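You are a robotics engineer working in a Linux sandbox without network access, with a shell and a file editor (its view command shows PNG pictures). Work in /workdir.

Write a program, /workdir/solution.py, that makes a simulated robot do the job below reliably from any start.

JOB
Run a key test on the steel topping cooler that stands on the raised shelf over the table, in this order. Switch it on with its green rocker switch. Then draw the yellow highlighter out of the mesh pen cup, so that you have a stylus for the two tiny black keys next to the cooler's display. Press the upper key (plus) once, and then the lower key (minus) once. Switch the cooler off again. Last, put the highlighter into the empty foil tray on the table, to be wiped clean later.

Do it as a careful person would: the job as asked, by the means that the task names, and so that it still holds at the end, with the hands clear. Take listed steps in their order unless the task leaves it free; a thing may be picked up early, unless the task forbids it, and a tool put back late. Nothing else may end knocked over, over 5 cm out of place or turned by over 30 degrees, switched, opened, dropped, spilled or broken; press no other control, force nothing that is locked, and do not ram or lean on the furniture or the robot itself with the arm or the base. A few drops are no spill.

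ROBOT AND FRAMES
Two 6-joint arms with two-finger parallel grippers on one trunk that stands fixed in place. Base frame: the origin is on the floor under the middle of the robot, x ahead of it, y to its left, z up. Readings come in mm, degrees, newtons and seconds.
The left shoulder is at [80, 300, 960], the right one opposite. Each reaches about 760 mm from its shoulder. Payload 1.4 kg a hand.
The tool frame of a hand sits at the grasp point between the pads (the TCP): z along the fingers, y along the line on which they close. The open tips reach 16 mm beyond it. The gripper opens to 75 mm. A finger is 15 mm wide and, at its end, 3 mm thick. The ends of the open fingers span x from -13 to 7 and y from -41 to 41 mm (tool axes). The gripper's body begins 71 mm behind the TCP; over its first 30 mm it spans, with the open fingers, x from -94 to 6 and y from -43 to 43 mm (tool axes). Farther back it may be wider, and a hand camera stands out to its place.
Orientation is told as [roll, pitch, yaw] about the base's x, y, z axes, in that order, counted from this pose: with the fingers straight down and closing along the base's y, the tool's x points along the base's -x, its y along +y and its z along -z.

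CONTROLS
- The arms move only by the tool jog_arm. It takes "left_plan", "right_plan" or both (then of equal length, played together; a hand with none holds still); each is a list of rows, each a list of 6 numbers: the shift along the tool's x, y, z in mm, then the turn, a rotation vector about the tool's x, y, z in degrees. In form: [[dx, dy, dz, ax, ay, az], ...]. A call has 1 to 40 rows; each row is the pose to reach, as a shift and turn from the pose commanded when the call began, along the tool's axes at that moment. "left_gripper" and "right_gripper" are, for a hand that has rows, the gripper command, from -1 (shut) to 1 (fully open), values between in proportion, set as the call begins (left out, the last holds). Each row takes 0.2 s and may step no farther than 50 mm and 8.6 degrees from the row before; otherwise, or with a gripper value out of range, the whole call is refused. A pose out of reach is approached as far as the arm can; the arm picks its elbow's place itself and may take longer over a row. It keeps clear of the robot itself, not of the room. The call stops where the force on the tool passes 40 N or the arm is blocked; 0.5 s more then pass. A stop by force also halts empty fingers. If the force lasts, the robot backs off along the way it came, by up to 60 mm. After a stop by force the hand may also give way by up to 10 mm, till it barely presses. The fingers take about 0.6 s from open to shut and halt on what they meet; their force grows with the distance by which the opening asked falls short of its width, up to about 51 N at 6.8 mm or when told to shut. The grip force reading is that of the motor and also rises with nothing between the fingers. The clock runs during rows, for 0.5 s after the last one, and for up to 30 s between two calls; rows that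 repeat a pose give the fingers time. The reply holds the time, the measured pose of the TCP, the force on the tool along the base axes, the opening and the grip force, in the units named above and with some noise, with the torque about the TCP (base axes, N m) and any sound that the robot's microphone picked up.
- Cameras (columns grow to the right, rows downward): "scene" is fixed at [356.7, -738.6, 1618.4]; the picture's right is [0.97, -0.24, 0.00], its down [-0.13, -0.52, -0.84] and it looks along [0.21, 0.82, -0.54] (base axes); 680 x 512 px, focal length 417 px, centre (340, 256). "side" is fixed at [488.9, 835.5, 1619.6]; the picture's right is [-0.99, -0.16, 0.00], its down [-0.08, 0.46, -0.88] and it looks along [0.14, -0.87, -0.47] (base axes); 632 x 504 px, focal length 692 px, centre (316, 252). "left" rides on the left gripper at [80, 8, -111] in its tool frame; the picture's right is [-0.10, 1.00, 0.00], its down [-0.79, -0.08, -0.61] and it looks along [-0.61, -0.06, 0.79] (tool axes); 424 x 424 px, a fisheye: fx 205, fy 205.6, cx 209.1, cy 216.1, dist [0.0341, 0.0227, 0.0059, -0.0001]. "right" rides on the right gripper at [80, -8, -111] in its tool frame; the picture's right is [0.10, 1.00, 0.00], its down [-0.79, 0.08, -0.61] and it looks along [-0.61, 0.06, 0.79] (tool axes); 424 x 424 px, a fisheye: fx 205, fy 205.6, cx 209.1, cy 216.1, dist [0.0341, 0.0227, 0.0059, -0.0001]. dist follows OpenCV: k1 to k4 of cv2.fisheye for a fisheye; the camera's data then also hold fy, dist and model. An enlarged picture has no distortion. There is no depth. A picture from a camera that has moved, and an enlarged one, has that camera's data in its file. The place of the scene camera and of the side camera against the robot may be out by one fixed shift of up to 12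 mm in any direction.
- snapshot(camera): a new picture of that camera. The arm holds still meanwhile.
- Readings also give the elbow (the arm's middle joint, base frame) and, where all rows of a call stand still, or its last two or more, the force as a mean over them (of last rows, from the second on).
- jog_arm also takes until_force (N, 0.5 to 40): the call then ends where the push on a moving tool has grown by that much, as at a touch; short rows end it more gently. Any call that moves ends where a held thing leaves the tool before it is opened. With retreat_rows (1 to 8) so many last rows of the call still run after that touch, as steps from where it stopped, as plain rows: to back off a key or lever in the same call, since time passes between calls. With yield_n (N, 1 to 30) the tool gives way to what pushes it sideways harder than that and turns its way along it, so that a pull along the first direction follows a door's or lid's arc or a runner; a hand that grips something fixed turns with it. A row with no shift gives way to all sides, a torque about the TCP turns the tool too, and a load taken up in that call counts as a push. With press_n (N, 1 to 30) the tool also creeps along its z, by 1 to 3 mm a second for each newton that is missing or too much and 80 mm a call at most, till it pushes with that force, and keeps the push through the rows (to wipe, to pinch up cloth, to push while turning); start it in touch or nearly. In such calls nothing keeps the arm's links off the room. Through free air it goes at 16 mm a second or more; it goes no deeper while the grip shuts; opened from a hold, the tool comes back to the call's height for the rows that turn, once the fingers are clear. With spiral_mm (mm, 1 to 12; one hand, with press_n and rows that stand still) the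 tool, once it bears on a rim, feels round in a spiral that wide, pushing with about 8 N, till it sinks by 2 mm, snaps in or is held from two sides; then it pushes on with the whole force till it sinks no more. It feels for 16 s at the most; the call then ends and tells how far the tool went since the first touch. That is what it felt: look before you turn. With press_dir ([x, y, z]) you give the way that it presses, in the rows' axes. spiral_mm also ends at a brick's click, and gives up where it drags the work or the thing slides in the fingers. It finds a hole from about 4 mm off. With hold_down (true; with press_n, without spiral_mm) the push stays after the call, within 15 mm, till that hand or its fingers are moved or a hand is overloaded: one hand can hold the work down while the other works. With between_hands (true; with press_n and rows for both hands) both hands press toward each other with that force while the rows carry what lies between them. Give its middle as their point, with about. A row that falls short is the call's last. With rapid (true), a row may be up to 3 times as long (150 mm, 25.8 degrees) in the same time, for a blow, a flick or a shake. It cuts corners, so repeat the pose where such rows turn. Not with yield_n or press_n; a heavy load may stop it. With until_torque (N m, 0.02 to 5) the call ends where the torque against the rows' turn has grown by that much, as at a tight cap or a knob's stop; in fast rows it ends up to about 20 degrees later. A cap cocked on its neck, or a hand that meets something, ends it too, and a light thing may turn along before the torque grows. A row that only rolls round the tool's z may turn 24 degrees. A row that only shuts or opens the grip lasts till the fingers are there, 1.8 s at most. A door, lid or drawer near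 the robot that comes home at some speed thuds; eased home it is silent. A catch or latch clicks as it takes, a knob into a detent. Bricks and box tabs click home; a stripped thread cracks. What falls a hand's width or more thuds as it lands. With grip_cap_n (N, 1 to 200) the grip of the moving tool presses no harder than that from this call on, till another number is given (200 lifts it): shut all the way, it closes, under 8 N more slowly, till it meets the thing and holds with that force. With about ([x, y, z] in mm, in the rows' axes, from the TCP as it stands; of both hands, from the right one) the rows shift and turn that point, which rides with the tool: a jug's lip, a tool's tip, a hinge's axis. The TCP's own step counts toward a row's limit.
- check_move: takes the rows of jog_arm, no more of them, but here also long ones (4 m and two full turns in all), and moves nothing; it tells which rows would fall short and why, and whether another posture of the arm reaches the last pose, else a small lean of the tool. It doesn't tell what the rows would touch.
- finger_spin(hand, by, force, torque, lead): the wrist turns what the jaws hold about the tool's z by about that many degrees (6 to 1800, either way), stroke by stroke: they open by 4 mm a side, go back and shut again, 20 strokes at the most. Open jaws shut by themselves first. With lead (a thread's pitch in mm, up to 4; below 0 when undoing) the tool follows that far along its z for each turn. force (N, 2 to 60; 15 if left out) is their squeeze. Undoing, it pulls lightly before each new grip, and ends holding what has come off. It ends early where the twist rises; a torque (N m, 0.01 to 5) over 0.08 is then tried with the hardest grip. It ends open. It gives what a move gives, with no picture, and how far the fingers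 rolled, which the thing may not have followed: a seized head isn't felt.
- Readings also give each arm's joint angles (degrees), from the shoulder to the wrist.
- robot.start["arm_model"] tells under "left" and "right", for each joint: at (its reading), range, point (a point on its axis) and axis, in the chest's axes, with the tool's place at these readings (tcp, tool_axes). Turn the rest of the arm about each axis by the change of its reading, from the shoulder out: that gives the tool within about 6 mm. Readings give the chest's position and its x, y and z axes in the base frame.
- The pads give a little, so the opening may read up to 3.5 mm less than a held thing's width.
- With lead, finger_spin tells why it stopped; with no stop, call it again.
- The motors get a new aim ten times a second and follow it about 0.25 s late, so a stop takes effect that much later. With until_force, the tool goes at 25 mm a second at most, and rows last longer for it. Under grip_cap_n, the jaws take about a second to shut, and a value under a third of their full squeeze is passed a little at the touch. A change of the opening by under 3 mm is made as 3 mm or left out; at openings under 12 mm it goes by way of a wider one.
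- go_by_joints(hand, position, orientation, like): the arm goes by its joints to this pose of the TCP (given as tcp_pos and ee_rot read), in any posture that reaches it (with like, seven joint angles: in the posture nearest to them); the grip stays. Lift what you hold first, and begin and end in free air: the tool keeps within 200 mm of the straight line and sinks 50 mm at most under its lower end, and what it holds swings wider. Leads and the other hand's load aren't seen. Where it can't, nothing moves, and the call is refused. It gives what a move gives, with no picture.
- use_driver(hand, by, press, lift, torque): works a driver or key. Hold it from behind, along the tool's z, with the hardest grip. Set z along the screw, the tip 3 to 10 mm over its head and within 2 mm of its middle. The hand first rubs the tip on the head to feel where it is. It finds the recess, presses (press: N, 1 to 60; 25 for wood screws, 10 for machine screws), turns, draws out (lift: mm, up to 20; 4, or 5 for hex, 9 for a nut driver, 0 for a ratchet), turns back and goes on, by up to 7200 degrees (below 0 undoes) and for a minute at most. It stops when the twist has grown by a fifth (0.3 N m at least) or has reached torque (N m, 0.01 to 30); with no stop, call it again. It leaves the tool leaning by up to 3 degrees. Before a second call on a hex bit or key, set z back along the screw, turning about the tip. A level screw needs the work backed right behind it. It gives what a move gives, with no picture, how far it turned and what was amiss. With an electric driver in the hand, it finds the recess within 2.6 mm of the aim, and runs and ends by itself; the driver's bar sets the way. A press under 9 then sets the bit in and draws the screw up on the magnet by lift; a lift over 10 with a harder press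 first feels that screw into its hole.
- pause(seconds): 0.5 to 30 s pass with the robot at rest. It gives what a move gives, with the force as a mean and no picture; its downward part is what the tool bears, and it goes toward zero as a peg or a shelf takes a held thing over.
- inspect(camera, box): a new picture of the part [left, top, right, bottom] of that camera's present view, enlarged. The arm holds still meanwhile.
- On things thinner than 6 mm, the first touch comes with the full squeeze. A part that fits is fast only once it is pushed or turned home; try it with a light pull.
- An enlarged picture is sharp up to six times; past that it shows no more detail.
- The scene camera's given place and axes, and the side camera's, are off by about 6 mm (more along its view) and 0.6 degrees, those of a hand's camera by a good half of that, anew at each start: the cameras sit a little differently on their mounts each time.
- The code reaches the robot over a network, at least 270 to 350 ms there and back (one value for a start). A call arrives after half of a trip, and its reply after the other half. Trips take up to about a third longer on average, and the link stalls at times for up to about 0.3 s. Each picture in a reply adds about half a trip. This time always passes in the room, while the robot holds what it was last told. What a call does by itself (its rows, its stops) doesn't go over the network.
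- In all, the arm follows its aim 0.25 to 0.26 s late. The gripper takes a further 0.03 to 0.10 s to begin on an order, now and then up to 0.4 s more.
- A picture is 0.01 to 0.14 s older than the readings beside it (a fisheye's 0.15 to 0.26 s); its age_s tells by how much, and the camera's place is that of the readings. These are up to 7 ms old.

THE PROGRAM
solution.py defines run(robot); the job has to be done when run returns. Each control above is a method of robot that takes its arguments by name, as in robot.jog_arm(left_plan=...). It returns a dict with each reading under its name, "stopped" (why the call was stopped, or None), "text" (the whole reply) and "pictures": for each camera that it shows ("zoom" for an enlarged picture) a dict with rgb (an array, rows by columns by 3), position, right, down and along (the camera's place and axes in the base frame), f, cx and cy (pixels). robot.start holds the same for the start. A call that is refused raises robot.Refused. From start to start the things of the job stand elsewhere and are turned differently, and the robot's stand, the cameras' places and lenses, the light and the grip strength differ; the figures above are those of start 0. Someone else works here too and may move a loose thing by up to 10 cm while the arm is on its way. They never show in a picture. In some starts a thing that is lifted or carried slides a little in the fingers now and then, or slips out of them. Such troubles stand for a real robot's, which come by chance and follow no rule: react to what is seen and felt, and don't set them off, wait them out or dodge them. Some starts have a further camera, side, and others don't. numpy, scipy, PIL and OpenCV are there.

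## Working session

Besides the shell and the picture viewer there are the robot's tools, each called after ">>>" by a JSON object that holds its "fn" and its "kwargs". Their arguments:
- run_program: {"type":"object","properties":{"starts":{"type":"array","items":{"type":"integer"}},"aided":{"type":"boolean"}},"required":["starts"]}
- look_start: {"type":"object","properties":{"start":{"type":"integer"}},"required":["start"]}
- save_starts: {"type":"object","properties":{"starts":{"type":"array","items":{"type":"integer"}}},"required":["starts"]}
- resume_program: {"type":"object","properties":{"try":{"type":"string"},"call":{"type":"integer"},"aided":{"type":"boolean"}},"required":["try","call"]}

Start 0 reads:
clock: 0.0
left_tcp_pos: [393.8, 302.8, 895.1]
left_ee_rot: [0.3, 0.7, 0.0]
left_ft_force: [-0.8, 0.9, -0.1]
left_ft_torque: [0.03, -0.02, 0.0]
left_grip_width: 74.9
left_grasp_force: 0.1
left_joint angles: [-0.3, 26.2, 0.0, 91.8, 62.7, 90.3, -0.3]
left_elbow: [196.2, 301.0, 1197.0]
right_tcp_pos: [397.9, -300.1, 884.2]
right_ee_rot: [-0.6, -0.2, 0.4]
right_ft_force: [0.1, -0.6, 0.5]
right_ft_torque: [-0.01, -0.01, 0.0]
right_grip_width: 74.9
right_grasp_force: 0.0
right_joint angles: [0.3, 26.8, 0.0, 93.4, 59.6, 90.6, -0.1]
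right_elbow: [198.9, -298.8, 1196.2]
chest position: [0.3, -0.2, 960.2]
chest axes: [[1.0, 0.0, 0.0], [0.0, 1.0, 0.0], [0.0, 0.0, 1.0]]
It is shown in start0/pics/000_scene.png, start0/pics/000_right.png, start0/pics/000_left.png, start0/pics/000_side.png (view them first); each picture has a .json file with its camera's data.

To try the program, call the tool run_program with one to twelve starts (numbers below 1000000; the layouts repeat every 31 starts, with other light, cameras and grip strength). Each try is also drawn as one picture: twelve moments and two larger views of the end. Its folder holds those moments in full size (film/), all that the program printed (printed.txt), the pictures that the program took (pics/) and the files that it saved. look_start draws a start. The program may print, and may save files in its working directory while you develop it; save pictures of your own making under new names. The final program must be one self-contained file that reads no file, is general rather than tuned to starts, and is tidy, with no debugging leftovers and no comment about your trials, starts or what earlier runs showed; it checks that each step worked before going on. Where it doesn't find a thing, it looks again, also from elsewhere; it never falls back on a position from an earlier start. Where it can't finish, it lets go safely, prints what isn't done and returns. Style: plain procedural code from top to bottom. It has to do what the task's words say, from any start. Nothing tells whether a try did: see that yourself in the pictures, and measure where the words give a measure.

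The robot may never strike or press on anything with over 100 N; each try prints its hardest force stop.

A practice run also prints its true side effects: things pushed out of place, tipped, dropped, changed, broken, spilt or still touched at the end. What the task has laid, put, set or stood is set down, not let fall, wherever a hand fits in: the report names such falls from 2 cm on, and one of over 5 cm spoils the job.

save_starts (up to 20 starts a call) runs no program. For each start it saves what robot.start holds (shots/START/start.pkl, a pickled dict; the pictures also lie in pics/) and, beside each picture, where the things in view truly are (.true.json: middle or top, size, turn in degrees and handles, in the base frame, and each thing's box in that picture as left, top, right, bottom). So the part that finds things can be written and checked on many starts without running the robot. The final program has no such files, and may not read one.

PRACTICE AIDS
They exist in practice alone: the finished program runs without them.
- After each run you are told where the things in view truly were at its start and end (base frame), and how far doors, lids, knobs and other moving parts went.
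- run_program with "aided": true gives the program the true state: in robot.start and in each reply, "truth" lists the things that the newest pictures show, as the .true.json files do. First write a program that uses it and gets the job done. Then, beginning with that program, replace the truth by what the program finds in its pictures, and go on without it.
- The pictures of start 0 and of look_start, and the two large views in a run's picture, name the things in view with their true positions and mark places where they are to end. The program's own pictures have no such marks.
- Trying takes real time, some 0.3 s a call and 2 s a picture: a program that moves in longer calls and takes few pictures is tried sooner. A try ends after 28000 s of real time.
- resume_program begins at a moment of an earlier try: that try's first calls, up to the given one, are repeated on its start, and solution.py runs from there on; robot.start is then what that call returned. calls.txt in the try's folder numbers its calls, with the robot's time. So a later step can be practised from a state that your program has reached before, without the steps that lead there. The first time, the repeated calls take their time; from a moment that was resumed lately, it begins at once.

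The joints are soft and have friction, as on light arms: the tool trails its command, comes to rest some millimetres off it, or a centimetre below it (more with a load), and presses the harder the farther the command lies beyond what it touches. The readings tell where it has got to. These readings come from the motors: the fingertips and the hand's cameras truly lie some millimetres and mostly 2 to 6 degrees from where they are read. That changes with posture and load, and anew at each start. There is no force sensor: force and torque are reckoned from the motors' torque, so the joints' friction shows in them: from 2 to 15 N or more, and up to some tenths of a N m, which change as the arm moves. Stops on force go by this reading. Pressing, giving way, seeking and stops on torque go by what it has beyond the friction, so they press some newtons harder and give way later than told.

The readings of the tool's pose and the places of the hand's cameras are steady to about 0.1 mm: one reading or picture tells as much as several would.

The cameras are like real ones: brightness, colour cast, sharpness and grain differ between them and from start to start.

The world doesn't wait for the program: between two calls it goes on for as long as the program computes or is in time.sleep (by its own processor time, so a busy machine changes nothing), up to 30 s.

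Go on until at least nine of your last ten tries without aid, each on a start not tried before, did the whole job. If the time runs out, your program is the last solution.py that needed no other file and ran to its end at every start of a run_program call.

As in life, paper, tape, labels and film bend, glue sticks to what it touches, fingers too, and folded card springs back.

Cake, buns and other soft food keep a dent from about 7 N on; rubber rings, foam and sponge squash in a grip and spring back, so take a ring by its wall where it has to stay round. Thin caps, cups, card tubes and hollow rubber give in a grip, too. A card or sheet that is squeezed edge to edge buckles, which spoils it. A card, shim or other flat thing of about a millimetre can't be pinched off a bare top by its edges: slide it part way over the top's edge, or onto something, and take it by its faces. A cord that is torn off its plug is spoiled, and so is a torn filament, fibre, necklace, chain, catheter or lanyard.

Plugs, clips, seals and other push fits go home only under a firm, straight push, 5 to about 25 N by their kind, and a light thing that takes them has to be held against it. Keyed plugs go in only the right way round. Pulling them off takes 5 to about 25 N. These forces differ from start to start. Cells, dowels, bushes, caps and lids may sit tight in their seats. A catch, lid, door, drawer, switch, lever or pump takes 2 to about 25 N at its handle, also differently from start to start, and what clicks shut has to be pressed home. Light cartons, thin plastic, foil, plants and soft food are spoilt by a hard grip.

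```bash
cd /workdir; ls -laR . | head -50; cat start0/pics/*.json; nproc; free -g; python3 -c "import cv2, numpy, scipy; print(cv2.__version__, numpy.__version__, scipy.__version__)"; pip list 2>/dev/null
```

```text
.:
total 16
drwxr-xr-x  4 agent agent 4096 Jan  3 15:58 .
drwxr-xr-x 22 root  root  4096 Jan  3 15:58 ..
drwxr-xr-x  2 agent agent 4096 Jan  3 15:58 pics
drwxr-xr-x  3 agent agent 4096 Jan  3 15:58 start0

./pics:
total 8
drwxr-xr-x 2 agent agent 4096 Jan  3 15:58 .
drwxr-xr-x 4 agent agent 4096 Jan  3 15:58 ..

./start0:
total 12
drwxr-xr-x 3 agent agent 4096 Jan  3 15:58 .
drwxr-xr-x 4 agent agent 4096 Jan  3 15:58 ..
drwxr-xr-x 2 agent agent 4096 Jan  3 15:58 pics

./start0/pics:
total 1648
drwxr-xr-x 2 agent agent   4096 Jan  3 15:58 .
drwxr-xr-x 3 agent agent   4096 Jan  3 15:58 ..
-rw-r--r-- 1 agent agent    272 Jan  1  1970 000_left.json
-rw-r--r-- 1 agent agent 292848 Jan  1  1970 000_left.png
-rw-r--r-- 1 agent agent    272 Jan  1  1970 000_right.json
-rw-r--r-- 1 agent agent 217544 Jan  1  1970 000_right.png
-rw-r--r-- 1 agent agent    196 Jan  1  1970 000_scene.json
-rw-r--r-- 1 agent agent 629066 Jan  1  1970 000_scene.png
-rw-r--r-- 1 agent agent    196 Jan  1  1970 000_side.json
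-rw-r--r-- 1 agent agent 515586 Jan  1  1970 000_side.png
{"position": [314.8, 309.5, 1006.5], "right": [0.0968, 0.9953, 0.0058], "down": [0.7943, -0.0807, 0.6021], "along": [0.5997, -0.0537, -0.7983], "f": 205.0, "cx": 209.1, "cy": 216.1, "fy": 205.6, "dist": [0.0341, 0.0227, 0.0059, -0.0001], "model": "fisheye", "age_s": 0.19}{"position": [317.4, -306.9, 994.5], "right": [-0.1054, 0.9944, -0.0096], "down": [0.7836, 0.089, 0.6148], "along": [0.6121, 0.0572, -0.7887], "f": 205.0, "cx": 209.1, "cy": 216.1, "fy": 205.6, "dist": [0.0341, 0.0227, 0.0059, -0.0001], "model": "fisheye", "age_s": 0.213}{"position": [356.7, -738.6, 1618.4], "right": [0.9695, -0.2449, 0.0], "down": [-0.1325, -0.5244, -0.8411], "along": [0.206, 0.8155, -0.5409], "f": 416.6, "cx": 340.0, "cy": 256.0, "age_s": 0.025}{"position": [488.9, 835.5, 1619.6], "right": [-0.9867, -0.1624, 0.0], "down": [-0.0765, 0.4649, -0.882], "along": [0.1432, -0.8703, -0.4712], "f": 692.4, "cx": 316.0, "cy": 252.0, "age_s": 0.028}2
               total        used        free      shared  buff/cache   available
Mem:               3           0           3           0           0           3
Swap:              0           0           0
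4.12.0 2.3.5 1.16.1
```

View /workdir/start0/pics/000_scene.png

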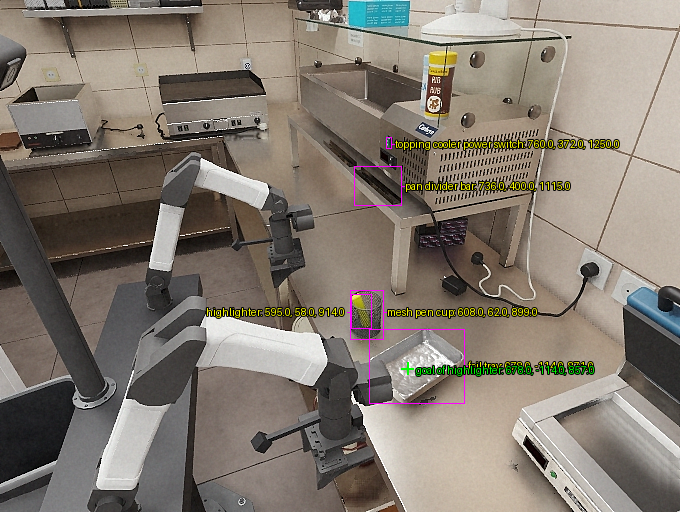

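View /workdir/start0/pics/000_right.png

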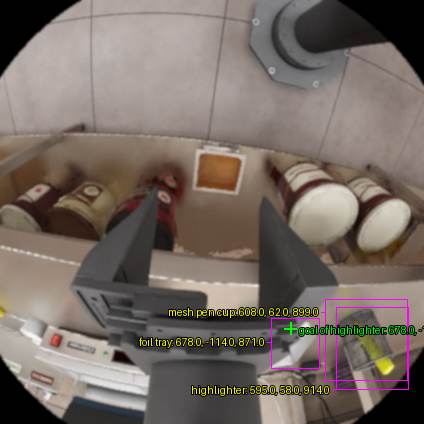

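View /workdir/start0/pics/000_left.png

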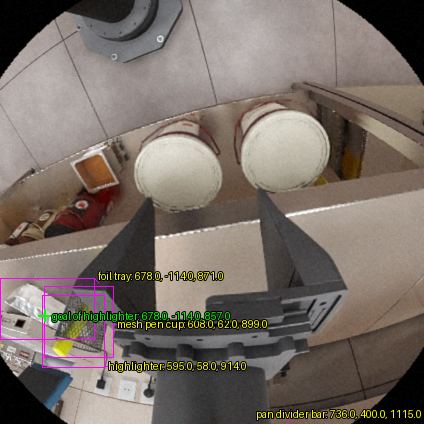

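View /workdir/start0/pics/000_side.png

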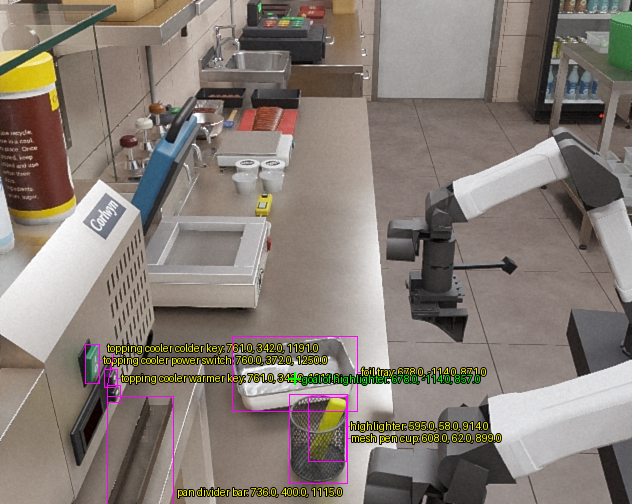

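>>> {"fn": "save_starts", "kwargs": {"starts": [0,1,2,3,4,5,6,7,8,9,10,11,12,13,14,15,16,17,18,19]}}

```text
shots/0: start.pkl, pics/000_scene.true.json, pics/000_right.true.json, pics/000_left.true.json, pics/000_side.true.json
shots/1: start.pkl, pics/000_scene.true.json, pics/000_right.true.json, pics/000_left.true.json, pics/000_side.true.json
shots/2: start.pkl, pics/000_scene.true.json, pics/000_right.true.json, pics/000_left.true.json, pics/000_side.true.json
shots/3: start.pkl, pics/000_scene.true.json, pics/000_right.true.json, pics/000_left.true.json, pics/000_side.true.json
shots/4: start.pkl, pics/000_scene.true.json, pics/000_right.true.json, pics/000_left.true.json, pics/000_side.true.json
shots/5: start.pkl, pics/000_scene.true.json, pics/000_right.true.json, pics/000_left.true.json, pics/000_side.true.json
shots/6: start.pkl, pics/000_scene.true.json, pics/000_right.true.json, pics/000_left.true.json, pics/000_side.true.json
shots/7: start.pkl, pics/000_scene.true.json, pics/000_right.true.json, pics/000_left.true.json, pics/000_side.true.json
shots/8: start.pkl, pics/000_scene.true.json, pics/000_right.true.json, pics/000_left.true.json, pics/000_side.true.json
shots/9: start.pkl, pics/000_scene.true.json, pics/000_right.true.json, pics/000_left.true.json, pics/000_side.true.json
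shots/10: start.pkl, pics/000_scene.true.json, pics/000_right.true.json, pics/000_left.true.json, pics/000_side.true.json
shots/11: start.pkl, pics/000_scene.true.json, pics/000_right.true.json, pics/000_left.true.json, pics/000_side.true.json
shots/12: start.pkl, pics/000_scene.true.json, pics/000_right.true.json, pics/000_left.true.json, pics/000_side.true.json
shots/13: start.pkl, pics/000_scene.true.json, pics/000_right.true.json, pics/000_left.true.json, pics/000_side.true.json
shots/14: start.pkl, pics/000_scene.true.json, pics/000_right.true.json, pics/000_left.true.json, pics/000_side.true.json
shots/15: start.pkl, pics/000_scene.true.json, pics/000_right.true.json, pics/000_left.true.json, pics/000_side.true.json
shots/16: start.pkl, pics/000_scene.true.json, pics/000_right.true.json, pics/000_left.true.json, pics/000_side.true.json
shots/17: start.pkl, pics/000_scene.true.json, pics/000_right.true.json, pics/000_left.true.json, pics/000_side.true.json
shots/18: start.pkl, pics/000_scene.true.json, pics/000_right.true.json, pics/000_left.true.json, pics/000_side.true.json
shots/19: start.pkl, pics/000_scene.true.json, pics/000_right.true.json, pics/000_left.true.json, pics/000_side.true.json
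```

>>> {"fn": "save_starts", "kwargs": {"starts": [20,21,22,23,24,25,26,27,28,29,30,31,32,33,34,35,36,37,38,39]}}

```text
shots/20: start.pkl, pics/000_scene.true.json, pics/000_right.true.json, pics/000_left.true.json, pics/000_side.true.json
shots/21: start.pkl, pics/000_scene.true.json, pics/000_right.true.json, pics/000_left.true.json, pics/000_side.true.json
shots/22: start.pkl, pics/000_scene.true.json, pics/000_right.true.json, pics/000_left.true.json, pics/000_side.true.json
shots/23: start.pkl, pics/000_scene.true.json, pics/000_right.true.json, pics/000_left.true.json, pics/000_side.true.json
shots/24: start.pkl, pics/000_scene.true.json, pics/000_right.true.json, pics/000_left.true.json, pics/000_side.true.json
shots/25: start.pkl, pics/000_scene.true.json, pics/000_right.true.json, pics/000_left.true.json, pics/000_side.true.json
shots/26: start.pkl, pics/000_scene.true.json, pics/000_right.true.json, pics/000_left.true.json, pics/000_side.true.json
shots/27: start.pkl, pics/000_scene.true.json, pics/000_right.true.json, pics/000_left.true.json, pics/000_side.true.json
shots/28: start.pkl, pics/000_scene.true.json, pics/000_right.true.json, pics/000_left.true.json, pics/000_side.true.json
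shots/29: start.pkl, pics/000_scene.true.json, pics/000_right.true.json, pics/000_left.true.json, pics/000_side.true.json
shots/30: start.pkl, pics/000_scene.true.json, pics/000_right.true.json, pics/000_left.true.json, pics/000_side.true.json
shots/31: start.pkl, pics/000_scene.true.json, pics/000_right.true.json, pics/000_left.true.json, pics/000_side.true.json
shots/32: start.pkl, pics/000_scene.true.json, pics/000_right.true.json, pics/000_left.true.json, pics/000_side.true.json
shots/33: start.pkl, pics/000_scene.true.json, pics/000_right.true.json, pics/000_left.true.json, pics/000_side.true.json
shots/34: start.pkl, pics/000_scene.true.json, pics/000_right.true.json, pics/000_left.true.json, pics/000_side.true.json
shots/35: start.pkl, pics/000_scene.true.json, pics/000_right.true.json, pics/000_left.true.json, pics/000_side.true.json
shots/36: start.pkl, pics/000_scene.true.json, pics/000_right.true.json, pics/000_left.true.json, pics/000_side.true.json
shots/37: start.pkl, pics/000_scene.true.json, pics/000_right.true.json, pics/000_left.true.json, pics/000_side.true.json
shots/38: start.pkl, pics/000_scene.true.json, pics/000_right.true.json, pics/000_left.true.json, pics/000_side.true.json
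shots/39: start.pkl, pics/000_scene.true.json, pics/000_right.true.json, pics/000_left.true.json, pics/000_side.true.json
```

```bash
cd /workdir; ls shots/0 shots/0/pics; cat shots/0/pics/000_scene.true.json; echo; cat shots/0/pics/000_side.true.json; python3 -c "
import pickle
d=pickle.load(open('shots/0/start.pkl','rb'))
for k,v in d.items():
    if k=='pictures':
        for c,p in v.items(): print(c,{a:(b if a!='rgb' else b.shape) for a,b in p.items()})
    else: print(k,':',v)
"
```

```text
shots/0:
pics
start.pkl

shots/0/pics:
000_left.json
000_left.png
000_left.true.json
000_right.json
000_right.png
000_right.true.json
000_scene.json
000_scene.png
000_scene.true.json
000_side.json
000_side.png
000_side.true.json
{"time_s": 0.0, "things": [{"name": "topping cooler power switch", "centre": [760.0, 372.0, 1250.0], "handles": [[757.0, 371.0, 1249.0]], "moves": "turns", "axis": [-0.12, 0.99, 0.0], "pivot": [762.0, 372.0, 1250.0], "now": -7.0, "shut_open": [-7.0, 7.0], "box": [386, 137, 391, 148]}, {"name": "highlighter", "centre": [595.0, 58.0, 914.0], "size": [24.0, 14.0, 118.0], "yaw": 7.0, "tilt": 17, "foot_top_z": [854.0, 974.0], "box": [351, 294, 371, 328]}, {"name": "topping cooler warmer key", "centre": [761.0, 342.0, 1210.0], "handles": [[758.0, 341.0, 1210.0]], "moves": "slides", "axis": [0.99, 0.12, 0.0], "now": -0.0, "shut_open": [0.0, 2.0]}, {"name": "topping cooler colder key", "centre": [761.0, 342.0, 1191.0], "handles": [[758.0, 341.0, 1191.0]], "moves": "slides", "axis": [0.99, 0.12, 0.0], "now": -0.0, "shut_open": [0.0, 2.0]}, {"name": "foil tray", "centre": [678.0, -114.0, 871.0], "size": [200.0, 130.0, 42.0], "yaw": 22.0, "tilt": 0, "foot_top_z": [850.0, 892.0], "box": [369, 329, 464, 403]}, {"name": "mesh pen cup", "centre": [608.0, 62.0, 899.0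], "size": [84.0, 84.0, 98.0], "yaw": 7.0, "tilt": 0, "foot_top_z": [850.0, 948.0], "box": [350, 290, 383, 339]}, {"name": "pan divider bar", "centre": [736.0, 400.0, 1115.0], "size": [28.0, 280.0, 14.0], "yaw": 8.0, "tilt": 0, "foot_top_z": [1108.0, 1122.0], "box": [354, 166, 401, 205]}]}
{"time_s": 0.0, "things": [{"name": "topping cooler power switch", "centre": [760.0, 372.0, 1250.0], "handles": [[757.0, 371.0, 1249.0]], "moves": "turns", "axis": [-0.12, 0.99, 0.0], "pivot": [762.0, 372.0, 1250.0], "now": -7.0, "shut_open": [-7.0, 7.0], "box": [85, 344, 99, 383]}, {"name": "highlighter", "centre": [595.0, 58.0, 914.0], "size": [24.0, 14.0, 118.0], "yaw": 7.0, "tilt": 17, "foot_top_z": [854.0, 974.0], "box": [308, 397, 346, 461]}, {"name": "topping cooler warmer key", "centre": [761.0, 342.0, 1210.0], "handles": [[758.0, 341.0, 1210.0]], "moves": "slides", "axis": [0.99, 0.12, 0.0], "now": -0.0, "shut_open": [0.0, 2.0], "box": [104, 369, 117, 387]}, {"name": "topping cooler colder key", "centre": [761.0, 342.0, 1191.0], "handles": [[758.0, 341.0, 1191.0]], "moves": "slides", "axis": [0.99, 0.12, 0.0], "now": -0.0, "shut_open": [0.0, 2.0], "box": [107, 385, 120, 402]}, {"name": "foil tray", "centre": [678.0, -114.0, 871.0], "size": [200.0, 130.0, 42.0], "yaw": 22.0, "tilt": 0, "foot_top_z": [850.0, 892.0], "box": [232, 336, 357, 411]}, {"name": "mesh pen cup", "centre": [608.0, 62.0, 899.0], "size": [84.0, 84.0, 98.0], "yaw": 7.0, "tilt": 0, "foot_top_z": [850.0, 948.0], "box": [289, 394, 347, 483]}, {"name": "pan divider bar", "centre": [736.0, 400.0, 1115.0], "size": [28.0, 280.0, 14.0], "yaw": 8.0, "tilt": 0, "foot_top_z": [1108.0, 1122.0], "box": [107, 396, 173, 504]}]}stopped : None
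text : clock: 0.0
left_tcp_pos: [393.8, 302.8, 895.1]
left_ee_rot: [0.3, 0.7, 0.0]
left_ft_force: [-0.8, 0.9, -0.1]
left_ft_torque: [0.03, -0.02, 0.0]
left_grip_width: 74.9
left_grasp_force: 0.1
left_joint angles: [-0.3, 26.2, 0.0, 91.8, 62.7, 90.3, -0.3]
left_elbow: [196.2, 301.0, 1197.0]
right_tcp_pos: [397.9, -300.1, 884.2]
right_ee_rot: [-0.6, -0.2, 0.4]
right_ft_force: [0.1, -0.6, 0.5]
right_ft_torque: [-0.01, -0.01, 0.0]
right_grip_width: 74.9
right_grasp_force: 0.0
right_joint angles: [0.3, 26.8, 0.0, 93.4, 59.6, 90.6, -0.1]
right_elbow: [198.9, -298.8, 1196.2]
chest position: [0.3, -0.2, 960.2]
chest axes: [[1.0, 0.0, 0.0], [0.0, 1.0, 0.0], [0.0, 0.0, 1.0]]
clock : 0.0
left_tcp_pos : [393.8, 302.8, 895.1]
left_ee_rot : [0.3, 0.7, 0.0]
left_ft_force : [-0.8, 0.9, -0.1]
left_ft_torque : [0.03, -0.02, 0.0]
left_grip_width : 74.9
left_grasp_force : 0.1
left_joint angles : [-0.3, 26.2, 0.0, 91.8, 62.7, 90.3, -0.3]
left_elbow : [196.2, 301.0, 1197.0]
right_tcp_pos : [397.9, -300.1, 884.2]
right_ee_rot : [-0.6, -0.2, 0.4]
right_ft_force : [0.1, -0.6, 0.5]
right_ft_torque : [-0.01, -0.01, 0.0]
right_grip_width : 74.9
right_grasp_force : 0.0
right_joint angles : [0.3, 26.8, 0.0, 93.4, 59.6, 90.6, -0.1]
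right_elbow : [198.9, -298.8, 1196.2]
chest position : [0.3, -0.2, 960.2]
chest axes : [[1.0, 0.0, 0.0], [0.0, 1.0, 0.0], [0.0, 0.0, 1.0]]
scene {'position': array([ 356.7, -738.6, 1618.4]), 'right': array([ 0.9695, -0.2449,  0.    ]), 'down': array([-0.1325, -0.5244, -0.8411]), 'along': array([ 0.206 ,  0.8155, -0.5409]), 'f': 416.6, 'cx': 340.0, 'cy': 256.0, 'age_s': 0.025, 'rgb': (512, 680, 3)}
right {'position': array([ 317.4, -306.9,  994.5]), 'right': array([-0.1054,  0.9944, -0.0096]), 'down': array([0.7836, 0.089 , 0.6148]), 'along': array([ 0.6121,  0.0572, -0.7887]), 'f': 205.0, 'cx': 209.1, 'cy': 216.1, 'fy': 205.6, 'dist': array([ 0.0341,  0.0227,  0.0059, -0.0001]), 'model': 'fisheye', 'age_s': 0.213, 'rgb': (424, 424, 3)}
left {'position': array([ 314.8,  309.5, 1006.5]), 'right': array([0.0968, 0.9953, 0.0058]), 'down': array([ 0.7943, -0.0807,  0.6021]), 'along': array([ 0.5997, -0.0537, -0.7983]), 'f': 205.0, 'cx': 209.1, 'cy': 216.1, 'fy': 205.6, 'dist': array([ 0.0341,  0.0227,  0.0059, -0.0001]), 'model': 'fisheye', 'age_s': 0.19, 'rgb': (424, 424, 3)}
side {'position': array([ 488.9,  835.5, 1619.6]), 'right': array([-0.9867, -0.1624,  0.    ]), 'down': array([-0.0765,  0.4649, -0.882 ]), 'along': array([ 0.1432, -0.8703, -0.4712]), 'f': 692.4, 'cx': 316.0, 'cy': 252.0, 'age_s': 0.028, 'rgb': (504, 632, 3)}
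arm_model : {'left': {'at': [-0.26, 26.16, 0.0, 91.84, 62.71, 90.35, -0.28], 'range': [[-148.0, 173.0], [-88.0, 118.0], [0.0, 0.0], [2.0, 175.0], [-88.0, 88.0], [2.0, 178.0], [-118.0, 118.0]], 'point': [[60.0, 300.0, -40.9], [80.0, 300.1, 0.0], [80.0, 300.1, 0.0], [196.4, 300.6, 237.0], [440.9, 301.7, 174.9], [479.5, 301.9, 100.5], [439.5, 301.9, 65.7]], 'axis': [[0.0, 0.0, -1.0], [-0.0045, 1.0, 0.0], [0.0, 0.0, 0.0], [-0.0045, 1.0, 0.0], [-0.0045, 1.0, 0.0], [0.9999, 0.0045, -0.0123], [0.0123, -0.006, 0.9999]], 'slides': [False, False, False, False, False, False, False], 'tcp': [393.9, 302.7, -64.8], 'tool_axes': [[-0.9999, 0.0003, 0.0123], [0.0004, 1.0, 0.006], [-0.0123, 0.006, -0.9999]]}, 'right': {'at': [0.27, 26.77, 0.0, 93.36, 59.63, 90.58, -0.13], 'range': [[-148.0, 173.0], [-88.0, 118.0], [0.0, 0.0], [2.0, 175.0], [-88.0, 88.0], [2.0, 178.0], [-118.0, 118.0]], 'point': [[60.0, -300.0, -40.9], [80.0, -299.9, 0.0], [80.0, -299.9, 0.0], [198.9, -299.3, 235.7], [440.9, -298.2, 164.6], [480.7, -298.1, 90.8], [441.4, -298.6, 55.3]], 'axis': [[0.0, 0.0, 1.0], [-0.0046, 1.0, 0.0], [0.0, 0.0, 0.0], [-0.0046, 1.0, 0.0], [-0.0046, 1.0, 0.0], [-1.0, -0.0046, -0.0042], [0.0043, -0.0101, -0.9999]], 'slides': [False, False, False, False, False, False, False], 'tcp': [397.9, -300.2, -75.9], 'tool_axes': [[-1.0, -0.0068, -0.0042], [-0.0068, 0.9999, -0.0101], [0.0043, -0.0101, -0.9999]]}}
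```

```bash
cd /workdir; cat > summ.py <<'E'
import json,glob,pickle,numpy as np
for s in range(40):
    T={}
    for f in glob.glob(f'shots/{s}/pics/*.true.json'):
        for t in json.load(open(f))['things']: T[t['name']]=t
    d=pickle.load(open(f'shots/{s}/start.pkl','rb'))
    sw=T.get('topping cooler power switch'); k=T.get('topping cooler warmer key'); k2=T.get('topping cooler colder key')
    h=T.get('highlighter');c=T.get('mesh pen cup');tr=T.get('foil tray')
    f=lambda t:None if t is None else [int(x) for x in t['centre']]
    print(s,'sw',f(sw),sw and sw['axis'],sw and sw['now'],'k',f(k),f(k2),'h',f(h),h and (h['yaw'],h['tilt'],h['size']),'cup',f(c),c['size'],'tray',f(tr),tr['yaw'],tr['size'],[n for n in T if n not in('topping cooler power switch','topping cooler warmer key','topping cooler colder key','highlighter','mesh pen cup','foil tray')], list(d['pictures']), d['chest position'])
E
python3 summ.py
```

```text
0 sw [760, 372, 1250] [-0.12, 0.99, 0.0] -7.0 k [761, 342, 1210] [761, 342, 1191] h [595, 58, 914] (7.0, 17, [24.0, 14.0, 118.0]) cup [608, 62, 899] [84.0, 84.0, 98.0] tray [678, -114, 871] 22.0 [200.0, 130.0, 42.0] ['pan divider bar'] ['scene', 'right', 'left', 'side'] [0.3, -0.2, 960.2]
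1 sw [752, -408, 1250] [0.74, 0.67, 0.0] -7.0 k [728, -426, 1210] [728, -426, 1191] h [401, -456, 914] (-48.0, 17, [24.0, 14.0, 118.0]) cup [411, -464, 899] [84.0, 84.0, 98.0] tray [232, -586, 871] -153.0 [200.0, 130.0, 42.0] ['pan divider bar', 'power adaptor', 'pail lid'] ['scene', 'right', 'left', 'side'] [-0.0, -0.0, 959.9]
2 sw [779, 166, 1250] [0.08, 1.0, 0.0] -7.0 k [774, 136, 1210] [774, 136, 1191] h [555, -109, 914] (-4.0, 17, [24.0, 14.0, 118.0]) cup [568, -108, 899] [84.0, 84.0, 98.0] tray [575, -382, 871] 62.0 [200.0, 130.0, 42.0] ['pan divider bar'] ['scene', 'right', 'left', 'side'] [-0.0, 0.2, 959.9]
3 sw [785, 441, 1250] [-0.05, 1.0, 0.0] -7.0 k [783, 411, 1210] [783, 411, 1191] h [597, 141, 914] (3.0, 17, [24.0, 14.0, 118.0]) cup [610, 144, 899] [84.0, 84.0, 98.0] tray [582, -43, 871] -167.0 [200.0, 130.0, 42.0] ['tray sealer power switch'] ['scene', 'right', 'left', 'side'] [0.0, 0.1, 960.0]
4 sw [403, 762, 1250] [-0.66, 0.75, 0.0] -7.0 k [421, 738, 1210] [421, 738, 1191] h [443, 411, 914] (41.0, 17, [24.0, 14.0, 118.0]) cup [451, 420, 899] [84.0, 84.0, 98.0] tray [699, 296, 871] 138.0 [200.0, 130.0, 42.0] [] ['scene', 'right', 'left', 'side'] [0.2, -0.0, 959.9]
5 sw [750, 269, 1250] [-0.03, 1.0, 0.0] -7.0 k [748, 239, 1210] [748, 239, 1191] h [557, -28, 914] (2.0, 17, [24.0, 14.0, 118.0]) cup [570, -25, 899] [84.0, 84.0, 98.0] tray [592, -231, 871] 60.0 [200.0, 130.0, 42.0] ['pan divider bar'] ['scene', 'right', 'left', 'side'] [-0.1, -0.2, 960.0]
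6 sw [781, 438, 1250] [-0.05, 1.0, 0.0] -7.0 k [779, 408, 1210] [779, 408, 1191] h [594, 137, 914] (3.0, 17, [24.0, 14.0, 118.0]) cup [607, 139, 899] [84.0, 84.0, 98.0] tray [631, -89, 871] -11.0 [200.0, 130.0, 42.0] ['tray sealer power switch'] ['scene', 'right', 'left', 'side'] [0.0, -0.4, 959.9]
7 sw [463, 673, 1250] [-0.62, 0.78, 0.0] -7.0 k [479, 647, 1210] [479, 647, 1191] h [485, 319, 914] (38.0, 17, [24.0, 14.0, 118.0]) cup [494, 329, 899] [84.0, 84.0, 98.0] tray [662, 157, 871] -146.0 [200.0, 130.0, 42.0] [] ['scene', 'right', 'left', 'side'] [0.1, 0.1, 960.0]
8 sw [760, 215, 1250] [-0.02, 1.0, 0.0] -7.0 k [758, 185, 1210] [758, 185, 1191] h [563, -79, 914] (1.0, 17, [24.0, 14.0, 118.0]) cup [576, -77, 899] [84.0, 84.0, 98.0] tray [617, -252, 871] -135.0 [200.0, 130.0, 42.0] ['pan divider bar'] ['scene', 'right', 'left', 'side'] [0.1, 0.1, 960.1]
9 sw [802, 261, 1250] [0.07, 1.0, 0.0] -7.0 k [797, 231, 1210] [797, 231, 1191] h [581, -16, 914] (-4.0, 17, [24.0, 14.0, 118.0]) cup [594, -15, 899] [84.0, 84.0, 98.0] tray [551, -207, 871] 51.0 [200.0, 130.0, 42.0] ['pan divider bar'] ['scene', 'right', 'left', 'side'] [-0.1, 0.0, 960.1]
10 sw [793, 319, 1250] [-0.03, 1.0, 0.0] -7.0 k [791, 289, 1210] [791, 289, 1191] h [599, 22, 914] (2.0, 17, [24.0, 14.0, 118.0]) cup [612, 25, 899] [84.0, 84.0, 98.0] tray [593, -244, 871] -15.0 [200.0, 130.0, 42.0] ['pan divider bar'] ['scene', 'right', 'left', 'side'] [0.1, -0.0, 960.0]
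11 sw [800, 228, 1250] [0.05, 1.0, 0.0] -7.0 k [795, 198, 1210] [795, 198, 1191] h [584, -53, 914] (-3.0, 17, [24.0, 14.0, 118.0]) cup [596, -51, 899] [84.0, 84.0, 98.0] tray [554, -335, 871] 136.0 [200.0, 130.0, 42.0] ['pan divider bar'] ['scene', 'right', 'left', 'side'] [-0.1, 0.2, 960.1]
12 sw [756, 280, 1250] [-0.03, 1.0, 0.0] -7.0 k [754, 250, 1210] [754, 250, 1191] h [564, -18, 914] (2.0, 17, [24.0, 14.0, 118.0]) cup [577, -15, 899] [84.0, 84.0, 98.0] tray [601, -242, 871] 50.0 [200.0, 130.0, 42.0] ['pan divider bar'] ['scene', 'right', 'left', 'side'] [0.0, -0.2, 959.7]
13 sw [806, 249, 1250] [0.09, 1.0, 0.0] -7.0 k [800, 220, 1210] [800, 220, 1191] h [578, -22, 914] (-5.0, 17, [24.0, 14.0, 118.0]) cup [591, -21, 899] [84.0, 84.0, 98.0] tray [512, -320, 871] -78.0 [200.0, 130.0, 42.0] [] ['scene', 'right', 'left', 'side'] [-0.1, -0.0, 960.1]
14 sw [441, 733, 1250] [-0.63, 0.78, 0.0] -7.0 k [458, 707, 1210] [458, 707, 1191] h [466, 379, 914] (39.0, 17, [24.0, 14.0, 118.0]) cup [475, 389, 899] [84.0, 84.0, 98.0] tray [710, 271, 871] 132.0 [200.0, 130.0, 42.0] [] ['scene', 'right', 'left', 'side'] [0.0, -0.1, 960.0]
15 sw [789, 268, 1250] [0.02, 1.0, 0.0] -7.0 k [785, 238, 1210] [785, 238, 1191] h [582, -20, 914] (-1.0, 17, [24.0, 14.0, 118.0]) cup [595, -18, 899] [84.0, 84.0, 98.0] tray [600, -273, 871] -13.0 [200.0, 130.0, 42.0] ['pan divider bar'] ['scene', 'right', 'left', 'side'] [0.1, -0.0, 960.0]
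16 sw [783, 376, 1250] [0.06, 1.0, 0.0] -7.0 k None [778, 346, 1191] h [564, 97, 914] (-3.0, 17, [24.0, 14.0, 118.0]) cup [577, 99, 899] [84.0, 84.0, 98.0] tray [530, -204, 871] -109.0 [200.0, 130.0, 42.0] ['tray sealer power switch', 'pan divider bar'] ['scene', 'right', 'left', 'side'] [0.1, 0.1, 960.0]
17 sw [783, 308, 1250] [0.02, 1.0, 0.0] -7.0 k [780, 278, 1210] [780, 278, 1191] h [576, 21, 914] (-1.0, 17, [24.0, 14.0, 118.0]) cup [589, 22, 899] [84.0, 84.0, 98.0] tray [658, -276, 871] -11.0 [200.0, 130.0, 42.0] ['pan divider bar', 'tray sealer power switch'] ['scene', 'right', 'left', 'side'] [-0.1, -0.1, 960.1]
18 sw [783, 305, 1250] [-0.03, 1.0, 0.0] -7.0 k [781, 275, 1210] [781, 275, 1191] h [591, 7, 914] (2.0, 17, [24.0, 14.0, 118.0]) cup [604, 10, 899] [84.0, 84.0, 98.0] tray [586, -163, 871] 153.0 [200.0, 130.0, 42.0] ['pan divider bar'] ['scene', 'right', 'left', 'side'] [0.1, -0.1, 960.1]
19 sw [778, 217, 1250] [0.03, 1.0, 0.0] -7.0 k [774, 188, 1210] [774, 188, 1191] h [566, -66, 914] (-2.0, 17, [24.0, 14.0, 118.0]) cup [579, -65, 899] [84.0, 84.0, 98.0] tray [577, -336, 871] 149.0 [200.0, 130.0, 42.0] ['pan divider bar'] ['scene', 'right', 'left', 'side'] [0.0, -0.0, 960.0]
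20 sw [769, 203, 1250] [0.02, 1.0, 0.0] -7.0 k None None h [562, -84, 914] (-1.0, 17, [24.0, 14.0, 118.0]) cup [575, -82, 899] [84.0, 84.0, 98.0] tray [583, -332, 871] -87.0 [200.0, 130.0, 42.0] ['pan divider bar'] ['scene', 'right', 'left', 'side'] [-0.1, -0.1, 960.0]
21 sw [704, -390, 1250] [0.69, 0.73, 0.0] -7.0 k None None h [358, -462, 914] (-43.0, 17, [24.0, 14.0, 118.0]) cup [368, -469, 899] [84.0, 84.0, 98.0] tray [264, -709, 871] 124.0 [200.0, 130.0, 42.0] ['pan divider bar', 'power adaptor', 'pail lid'] ['scene', 'right', 'left', 'side'] [0.2, -0.0, 960.0]
22 sw [419, 685, 1250] [-0.69, 0.72, 0.0] -7.0 k [438, 661, 1210] [438, 661, 1191] h [475, 335, 914] (44.0, 17, [24.0, 14.0, 118.0]) cup [483, 346, 899] [84.0, 84.0, 98.0] tray [667, 259, 871] 150.0 [200.0, 130.0, 42.0] [] ['scene', 'right', 'left', 'side'] [-0.1, -0.0, 960.1]
23 sw [792, 318, 1250] [-0.05, 1.0, 0.0] -7.0 k [790, 288, 1210] [790, 288, 1191] h [605, 18, 914] (3.0, 17, [24.0, 14.0, 118.0]) cup [617, 20, 899] [84.0, 84.0, 98.0] tray [652, -277, 871] -85.0 [200.0, 130.0, 42.0] ['pan divider bar'] ['scene', 'right', 'left', 'side'] [0.0, -0.1, 960.0]
24 sw [446, 729, 1250] [-0.62, 0.78, 0.0] -7.0 k [462, 704, 1210] [462, 704, 1191] h [469, 376, 914] (38.0, 17, [24.0, 14.0, 118.0]) cup [478, 385, 899] [84.0, 84.0, 98.0] tray [574, 263, 871] -151.0 [200.0, 130.0, 42.0] [] ['scene', 'right', 'left', 'side'] [0.0, 0.2, 960.0]
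25 sw [700, -439, 1250] [0.78, 0.62, 0.0] -7.0 k [675, -456, 1210] [675, -456, 1191] h [346, -463, 914] (-51.0, 17, [24.0, 14.0, 118.0]) cup [356, -472, 899] [84.0, 84.0, 98.0] tray [132, -623, 871] 11.0 [200.0, 130.0, 42.0] ['pan divider bar', 'power adaptor', 'pail lid'] ['scene', 'right', 'left', 'side'] [-0.0, 0.0, 960.0]
26 sw [763, 366, 1250] [-0.08, 1.0, 0.0] -7.0 k [762, 336, 1210] [762, 336, 1191] h [584, 60, 914] (5.0, 17, [24.0, 14.0, 118.0]) cup [597, 63, 899] [84.0, 84.0, 98.0] tray [614, -150, 871] -175.0 [200.0, 130.0, 42.0] ['pan divider bar'] ['scene', 'right', 'left', 'side'] [0.0, -0.0, 960.0]
27 sw [473, 654, 1250] [-0.63, 0.78, 0.0] -7.0 k [490, 628, 1210] [490, 628, 1191] h [498, 300, 914] (39.0, 17, [24.0, 14.0, 118.0]) cup [507, 310, 899] [84.0, 84.0, 98.0] tray [660, 223, 871] -56.0 [200.0, 130.0, 42.0] [] ['scene', 'right', 'left', 'side'] [0.2, -0.2, 960.0]
28 sw [779, 369, 1250] [-0.09, 1.0, 0.0] -7.0 k [779, 339, 1210] [779, 339, 1191] h [603, 62, 914] (5.0, 17, [24.0, 14.0, 118.0]) cup [615, 65, 899] [84.0, 84.0, 98.0] tray [745, -139, 871] -84.0 [200.0, 130.0, 42.0] ['pan divider bar'] ['scene', 'right', 'left', 'side'] [0.2, -0.0, 960.0]
29 sw [757, 259, 1250] [-0.01, 1.0, 0.0] -7.0 k [754, 229, 1210] [754, 229, 1191] h [557, -34, 914] (1.0, 17, [24.0, 14.0, 118.0]) cup [570, -32, 899] [84.0, 84.0, 98.0] tray [546, -276, 871] 34.0 [200.0, 130.0, 42.0] ['pan divider bar'] ['scene', 'right', 'left', 'side'] [0.1, -0.1, 960.0]
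30 sw [418, 745, 1250] [-0.65, 0.76, 0.0] -7.0 k [435, 720, 1210] [435, 720, 1191] h [452, 393, 914] (40.0, 17, [24.0, 14.0, 118.0]) cup [461, 402, 899] [84.0, 84.0, 98.0] tray [622, 287, 871] -63.0 [200.0, 130.0, 42.0] [] ['scene', 'right', 'left', 'side'] [-0.0, -0.1, 960.2]
31 sw [760, 372, 1250] [-0.12, 0.99, 0.0] -7.0 k [761, 342, 1210] [761, 342, 1191] h [595, 58, 914] (7.0, 17, [24.0, 14.0, 118.0]) cup [608, 62, 899] [84.0, 84.0, 98.0] tray [678, -114, 871] 22.0 [200.0, 130.0, 42.0] ['pan divider bar'] ['scene', 'right', 'left', 'side'] [-0.1, 0.1, 960.0]
32 sw [752, -408, 1250] [0.74, 0.67, 0.0] -7.0 k [728, -426, 1210] [728, -426, 1191] h [401, -456, 914] (-48.0, 17, [24.0, 14.0, 118.0]) cup [411, -464, 899] [84.0, 84.0, 98.0] tray [232, -586, 871] -153.0 [200.0, 130.0, 42.0] ['pan divider bar', 'pail lid'] ['scene', 'right', 'left', 'side'] [-0.1, 0.1, 960.0]
33 sw [779, 166, 1250] [0.08, 1.0, 0.0] -7.0 k [774, 136, 1210] [774, 136, 1191] h [555, -109, 914] (-4.0, 17, [24.0, 14.0, 118.0]) cup [568, -108, 899] [84.0, 84.0, 98.0] tray [575, -382, 871] 62.0 [200.0, 130.0, 42.0] ['pan divider bar'] ['scene', 'right', 'left', 'side'] [-0.0, -0.2, 959.9]
34 sw [785, 441, 1250] [-0.05, 1.0, 0.0] -7.0 k [783, 411, 1210] [783, 411, 1191] h [597, 141, 914] (3.0, 17, [24.0, 14.0, 118.0]) cup [610, 144, 899] [84.0, 84.0, 98.0] tray [582, -43, 871] -167.0 [200.0, 130.0, 42.0] ['tray sealer power switch'] ['scene', 'right', 'left', 'side'] [-0.2, 0.1, 960.1]
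35 sw [403, 762, 1250] [-0.66, 0.75, 0.0] -7.0 k [421, 738, 1210] [421, 738, 1191] h [443, 411, 914] (41.0, 17, [24.0, 14.0, 118.0]) cup [451, 420, 899] [84.0, 84.0, 98.0] tray [699, 296, 871] 138.0 [200.0, 130.0, 42.0] [] ['scene', 'right', 'left', 'side'] [-0.0, 0.1, 960.0]
36 sw [750, 269, 1250] [-0.03, 1.0, 0.0] -7.0 k [748, 239, 1210] [748, 239, 1191] h [557, -28, 914] (2.0, 17, [24.0, 14.0, 118.0]) cup [570, -25, 899] [84.0, 84.0, 98.0] tray [592, -231, 871] 60.0 [200.0, 130.0, 42.0] ['pan divider bar'] ['scene', 'right', 'left', 'side'] [-0.0, 0.1, 959.9]
37 sw [781, 438, 1250] [-0.05, 1.0, 0.0] -7.0 k [779, 408, 1210] [779, 408, 1191] h [594, 137, 914] (3.0, 17, [24.0, 14.0, 118.0]) cup [607, 139, 899] [84.0, 84.0, 98.0] tray [631, -89, 871] -11.0 [200.0, 130.0, 42.0] ['tray sealer power switch'] ['scene', 'right', 'left', 'side'] [0.0, -0.0, 960.2]
38 sw [463, 673, 1250] [-0.62, 0.78, 0.0] -7.0 k [479, 647, 1210] [479, 647, 1191] h [485, 319, 914] (38.0, 17, [24.0, 14.0, 118.0]) cup [494, 329, 899] [84.0, 84.0, 98.0] tray [662, 157, 871] -146.0 [200.0, 130.0, 42.0] [] ['scene', 'right', 'left', 'side'] [-0.2, -0.1, 960.0]
39 sw [760, 215, 1250] [-0.02, 1.0, 0.0] -7.0 k [758, 185, 1210] [758, 185, 1191] h [563, -79, 914] (1.0, 17, [24.0, 14.0, 118.0]) cup [576, -77, 899] [84.0, 84.0, 98.0] tray [617, -252, 871] -135.0 [200.0, 130.0, 42.0] ['pan divider bar'] ['scene', 'right', 'left', 'side'] [0.0, 0.1, 960.0]
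```

```bash
cd /workdir; mkdir -p v; cat > mont.py <<'E'
import sys,cv2,numpy as np
def mont(files,out,cols,scale=1.0,labels=None):
    ims=[cv2.imread(f) if isinstance(f,str) else f for f in files]
    ims=[cv2.resize(i,None,fx=scale,fy=scale,interpolation=cv2.INTER_AREA if scale<1 else cv2.INTER_CUBIC) for i in ims]
    h=max(i.shape[0] for i in ims);w=max(i.shape[1] for i in ims)
    rows=(len(ims)+cols-1)//cols
    M=np.zeros((rows*h,cols*w,3),np.uint8)
    for k,i in enumerate(ims):
        r,c=divmod(k,cols);M[r*h:r*h+i.shape[0],c*w:c*w+i.shape[1]]=i
        l=labels[k] if labels else (files[k][-28:] if isinstance(files[k],str) else str(k))
        cv2.putText(M,str(l),(c*w+3,r*h+14),0,0.45,(0,0,255),1)
    cv2.imwrite(out,M)
if __name__=='__main__':
    mont(sys.argv[4:],sys.argv[1],int(sys.argv[2]),float(sys.argv[3]))
E
python3 mont.py v/a.png 3 0.9 shots/{1,2,3,4,5,7,21,25,30}/pics/000_scene.png; python3 mont.py v/b.png 3 0.8 shots/{1,2,3,4,5,7,21,25,30}/pics/000_side.png; for s in 0 1 2 3 4 5 6 7 31 32; do cat shots/$s/pics/000_scene.json; echo; cat shots/$s/pics/000_left.json; echo; done
```

```text
{"position": [356.7, -738.6, 1618.4], "right": [0.9695, -0.2449, 0.0], "down": [-0.1325, -0.5244, -0.8411], "along": [0.206, 0.8155, -0.5409], "f": 416.6, "cx": 340.0, "cy": 256.0, "age_s": 0.025}
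{"position": [314.8, 309.5, 1006.5], "right": [0.0968, 0.9953, 0.0058], "down": [0.7943, -0.0807, 0.6021], "along": [0.5997, -0.0537, -0.7983], "f": 205.0, "cx": 209.1, "cy": 216.1, "fy": 205.6, "dist": [0.0341, 0.0227, 0.0059, -0.0001], "model": "fisheye", "age_s": 0.19}
{"position": [-275.3, -550.5, 2004.3], "right": [0.461, -0.8874, 0.0], "down": [-0.6935, -0.3602, -0.6239], "along": [0.5537, 0.2876, -0.7815], "f": 479.8, "cx": 340.0, "cy": 256.0, "age_s": 0.059}
{"position": [315.8, 307.4, 995.5], "right": [0.1055, 0.9944, 0.006], "down": [0.786, -0.0871, 0.612], "along": [0.6091, -0.0598, -0.7909], "f": 205.0, "cx": 209.1, "cy": 216.1, "fy": 205.6, "dist": [0.0341, 0.0227, 0.0059, -0.0001], "model": "fisheye", "age_s": 0.161}
{"position": [213.1, 649.3, 1659.9], "right": [-0.8507, -0.5257, 0.0], "down": [-0.3271, 0.5293, -0.7829], "along": [0.4116, -0.666, -0.6222], "f": 458.4, "cx": 340.0, "cy": 256.0, "age_s": 0.119}
{"position": [316.2, 306.1, 996.7], "right": [0.1111, 0.9938, -0.0065], "down": [0.7881, -0.0842, 0.6097], "along": [0.6054, -0.0729, -0.7926], "f": 205.0, "cx": 209.1, "cy": 216.1, "fy": 205.6, "dist": [0.0341, 0.0227, 0.0059, -0.0001], "model": "fisheye", "age_s": 0.206}
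{"position": [364.8, 836.1, 1686.6], "right": [-0.9282, -0.3721, 0.0], "down": [-0.2031, 0.5066, -0.8379], "along": [0.3118, -0.7778, -0.5458], "f": 703.4, "cx": 340.0, "cy": 256.0, "age_s": 0.045}
{"position": [316.2, 309.7, 995.5], "right": [0.0969, 0.9952, 0.0069], "down": [0.7842, -0.0806, 0.6153], "along": [0.6129, -0.0542, -0.7883], "f": 205.0, "cx": 209.1, "cy": 216.1, "fy": 205.6, "dist": [0.0341, 0.0227, 0.0059, -0.0001], "model": "fisheye", "age_s": 0.16}
{"position": [-340.5, 724.0, 1723.0], "right": [-0.4196, -0.9077, 0.0], "down": [-0.4855, 0.2244, -0.8449], "along": [0.767, -0.3546, -0.5349], "f": 613.4, "cx": 340.0, "cy": 256.0, "age_s": 0.043}
{"position": [316.7, 307.3, 995.0], "right": [0.1074, 0.9942, 0.0064], "down": [0.7847, -0.0887, 0.6134], "along": [0.6104, -0.0609, -0.7898], "f": 205.0, "cx": 209.1, "cy": 216.1, "fy": 205.6, "dist": [0.0341, 0.0227, 0.0059, -0.0001], "model": "fisheye", "age_s": 0.246}
{"position": [294.4, 1031.2, 1791.4], "right": [-0.961, -0.2767, 0.0], "down": [-0.1597, 0.5545, -0.8167], "along": [0.226, -0.7848, -0.577], "f": 703.4, "cx": 340.0, "cy": 256.0, "age_s": 0.056}
{"position": [317.2, 306.2, 995.2], "right": [0.1074, 0.9942, -0.0043], "down": [0.7827, -0.0818, 0.617], "along": [0.613, -0.0696, -0.7869], "f": 205.0, "cx": 209.1, "cy": 216.1, "fy": 205.6, "dist": [0.0341, 0.0227, 0.0059, -0.0001], "model": "fisheye", "age_s": 0.235}
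{"position": [373.9, 795.2, 1743.9], "right": [-0.917, -0.3989, 0.0], "down": [-0.2522, 0.5797, -0.7748], "along": [0.309, -0.7105, -0.6322], "f": 703.4, "cx": 340.0, "cy": 256.0, "age_s": 0.069}
{"position": [316.6, 309.4, 995.7], "right": [0.0971, 0.9953, 0.0045], "down": [0.7857, -0.0795, 0.6136], "along": [0.6111, -0.056, -0.7896], "f": 205.0, "cx": 209.1, "cy": 216.1, "fy": 205.6, "dist": [0.0341, 0.0227, 0.0059, -0.0001], "model": "fisheye", "age_s": 0.173}
{"position": [140.8, 800.3, 1920.8], "right": [-0.8317, -0.5552, 0.0], "down": [-0.4468, 0.6694, -0.5936], "along": [0.3295, -0.4937, -0.8048], "f": 703.4, "cx": 340.0, "cy": 256.0, "age_s": 0.09}
{"position": [224.9, 309.3, 995.3], "right": [0.097, 0.9953, 0.0021], "down": [0.7874, -0.078, 0.6116], "along": [0.6089, -0.0576, -0.7912], "f": 205.0, "cx": 209.1, "cy": 216.1, "fy": 205.6, "dist": [0.0341, 0.0227, 0.0059, -0.0001], "model": "fisheye", "age_s": 0.2}
{"position": [344.4, 620.7, 1847.0], "right": [-0.8574, -0.5147, 0.0], "down": [-0.3821, 0.6365, -0.6699], "along": [0.3448, -0.5744, -0.7424], "f": 703.4, "cx": 340.0, "cy": 256.0, "age_s": 0.039}
{"position": [315.0, 309.4, 1006.2], "right": [0.097, 0.9953, 0.0037], "down": [0.7961, -0.0799, 0.5999], "along": [0.5974, -0.0552, -0.8], "f": 205.0, "cx": 209.1, "cy": 216.1, "fy": 205.6, "dist": [0.0341, 0.0227, 0.0059, -0.0001], "model": "fisheye", "age_s": 0.177}
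{"position": [-359.6, -589.6, 1915.9], "right": [0.4516, -0.8922, 0.0], "down": [-0.6341, -0.3209, -0.7035], "along": [0.6277, 0.3177, -0.7107], "f": 477.9, "cx": 340.0, "cy": 256.0, "age_s": 0.091}
{"position": [316.0, 306.6, 995.3], "right": [0.1046, 0.9945, -0.0081], "down": [0.7867, -0.0777, 0.6124], "along": [0.6084, -0.0705, -0.7905], "f": 205.0, "cx": 209.1, "cy": 216.1, "fy": 205.6, "dist": [0.0341, 0.0227, 0.0059, -0.0001], "model": "fisheye", "age_s": 0.239}
```

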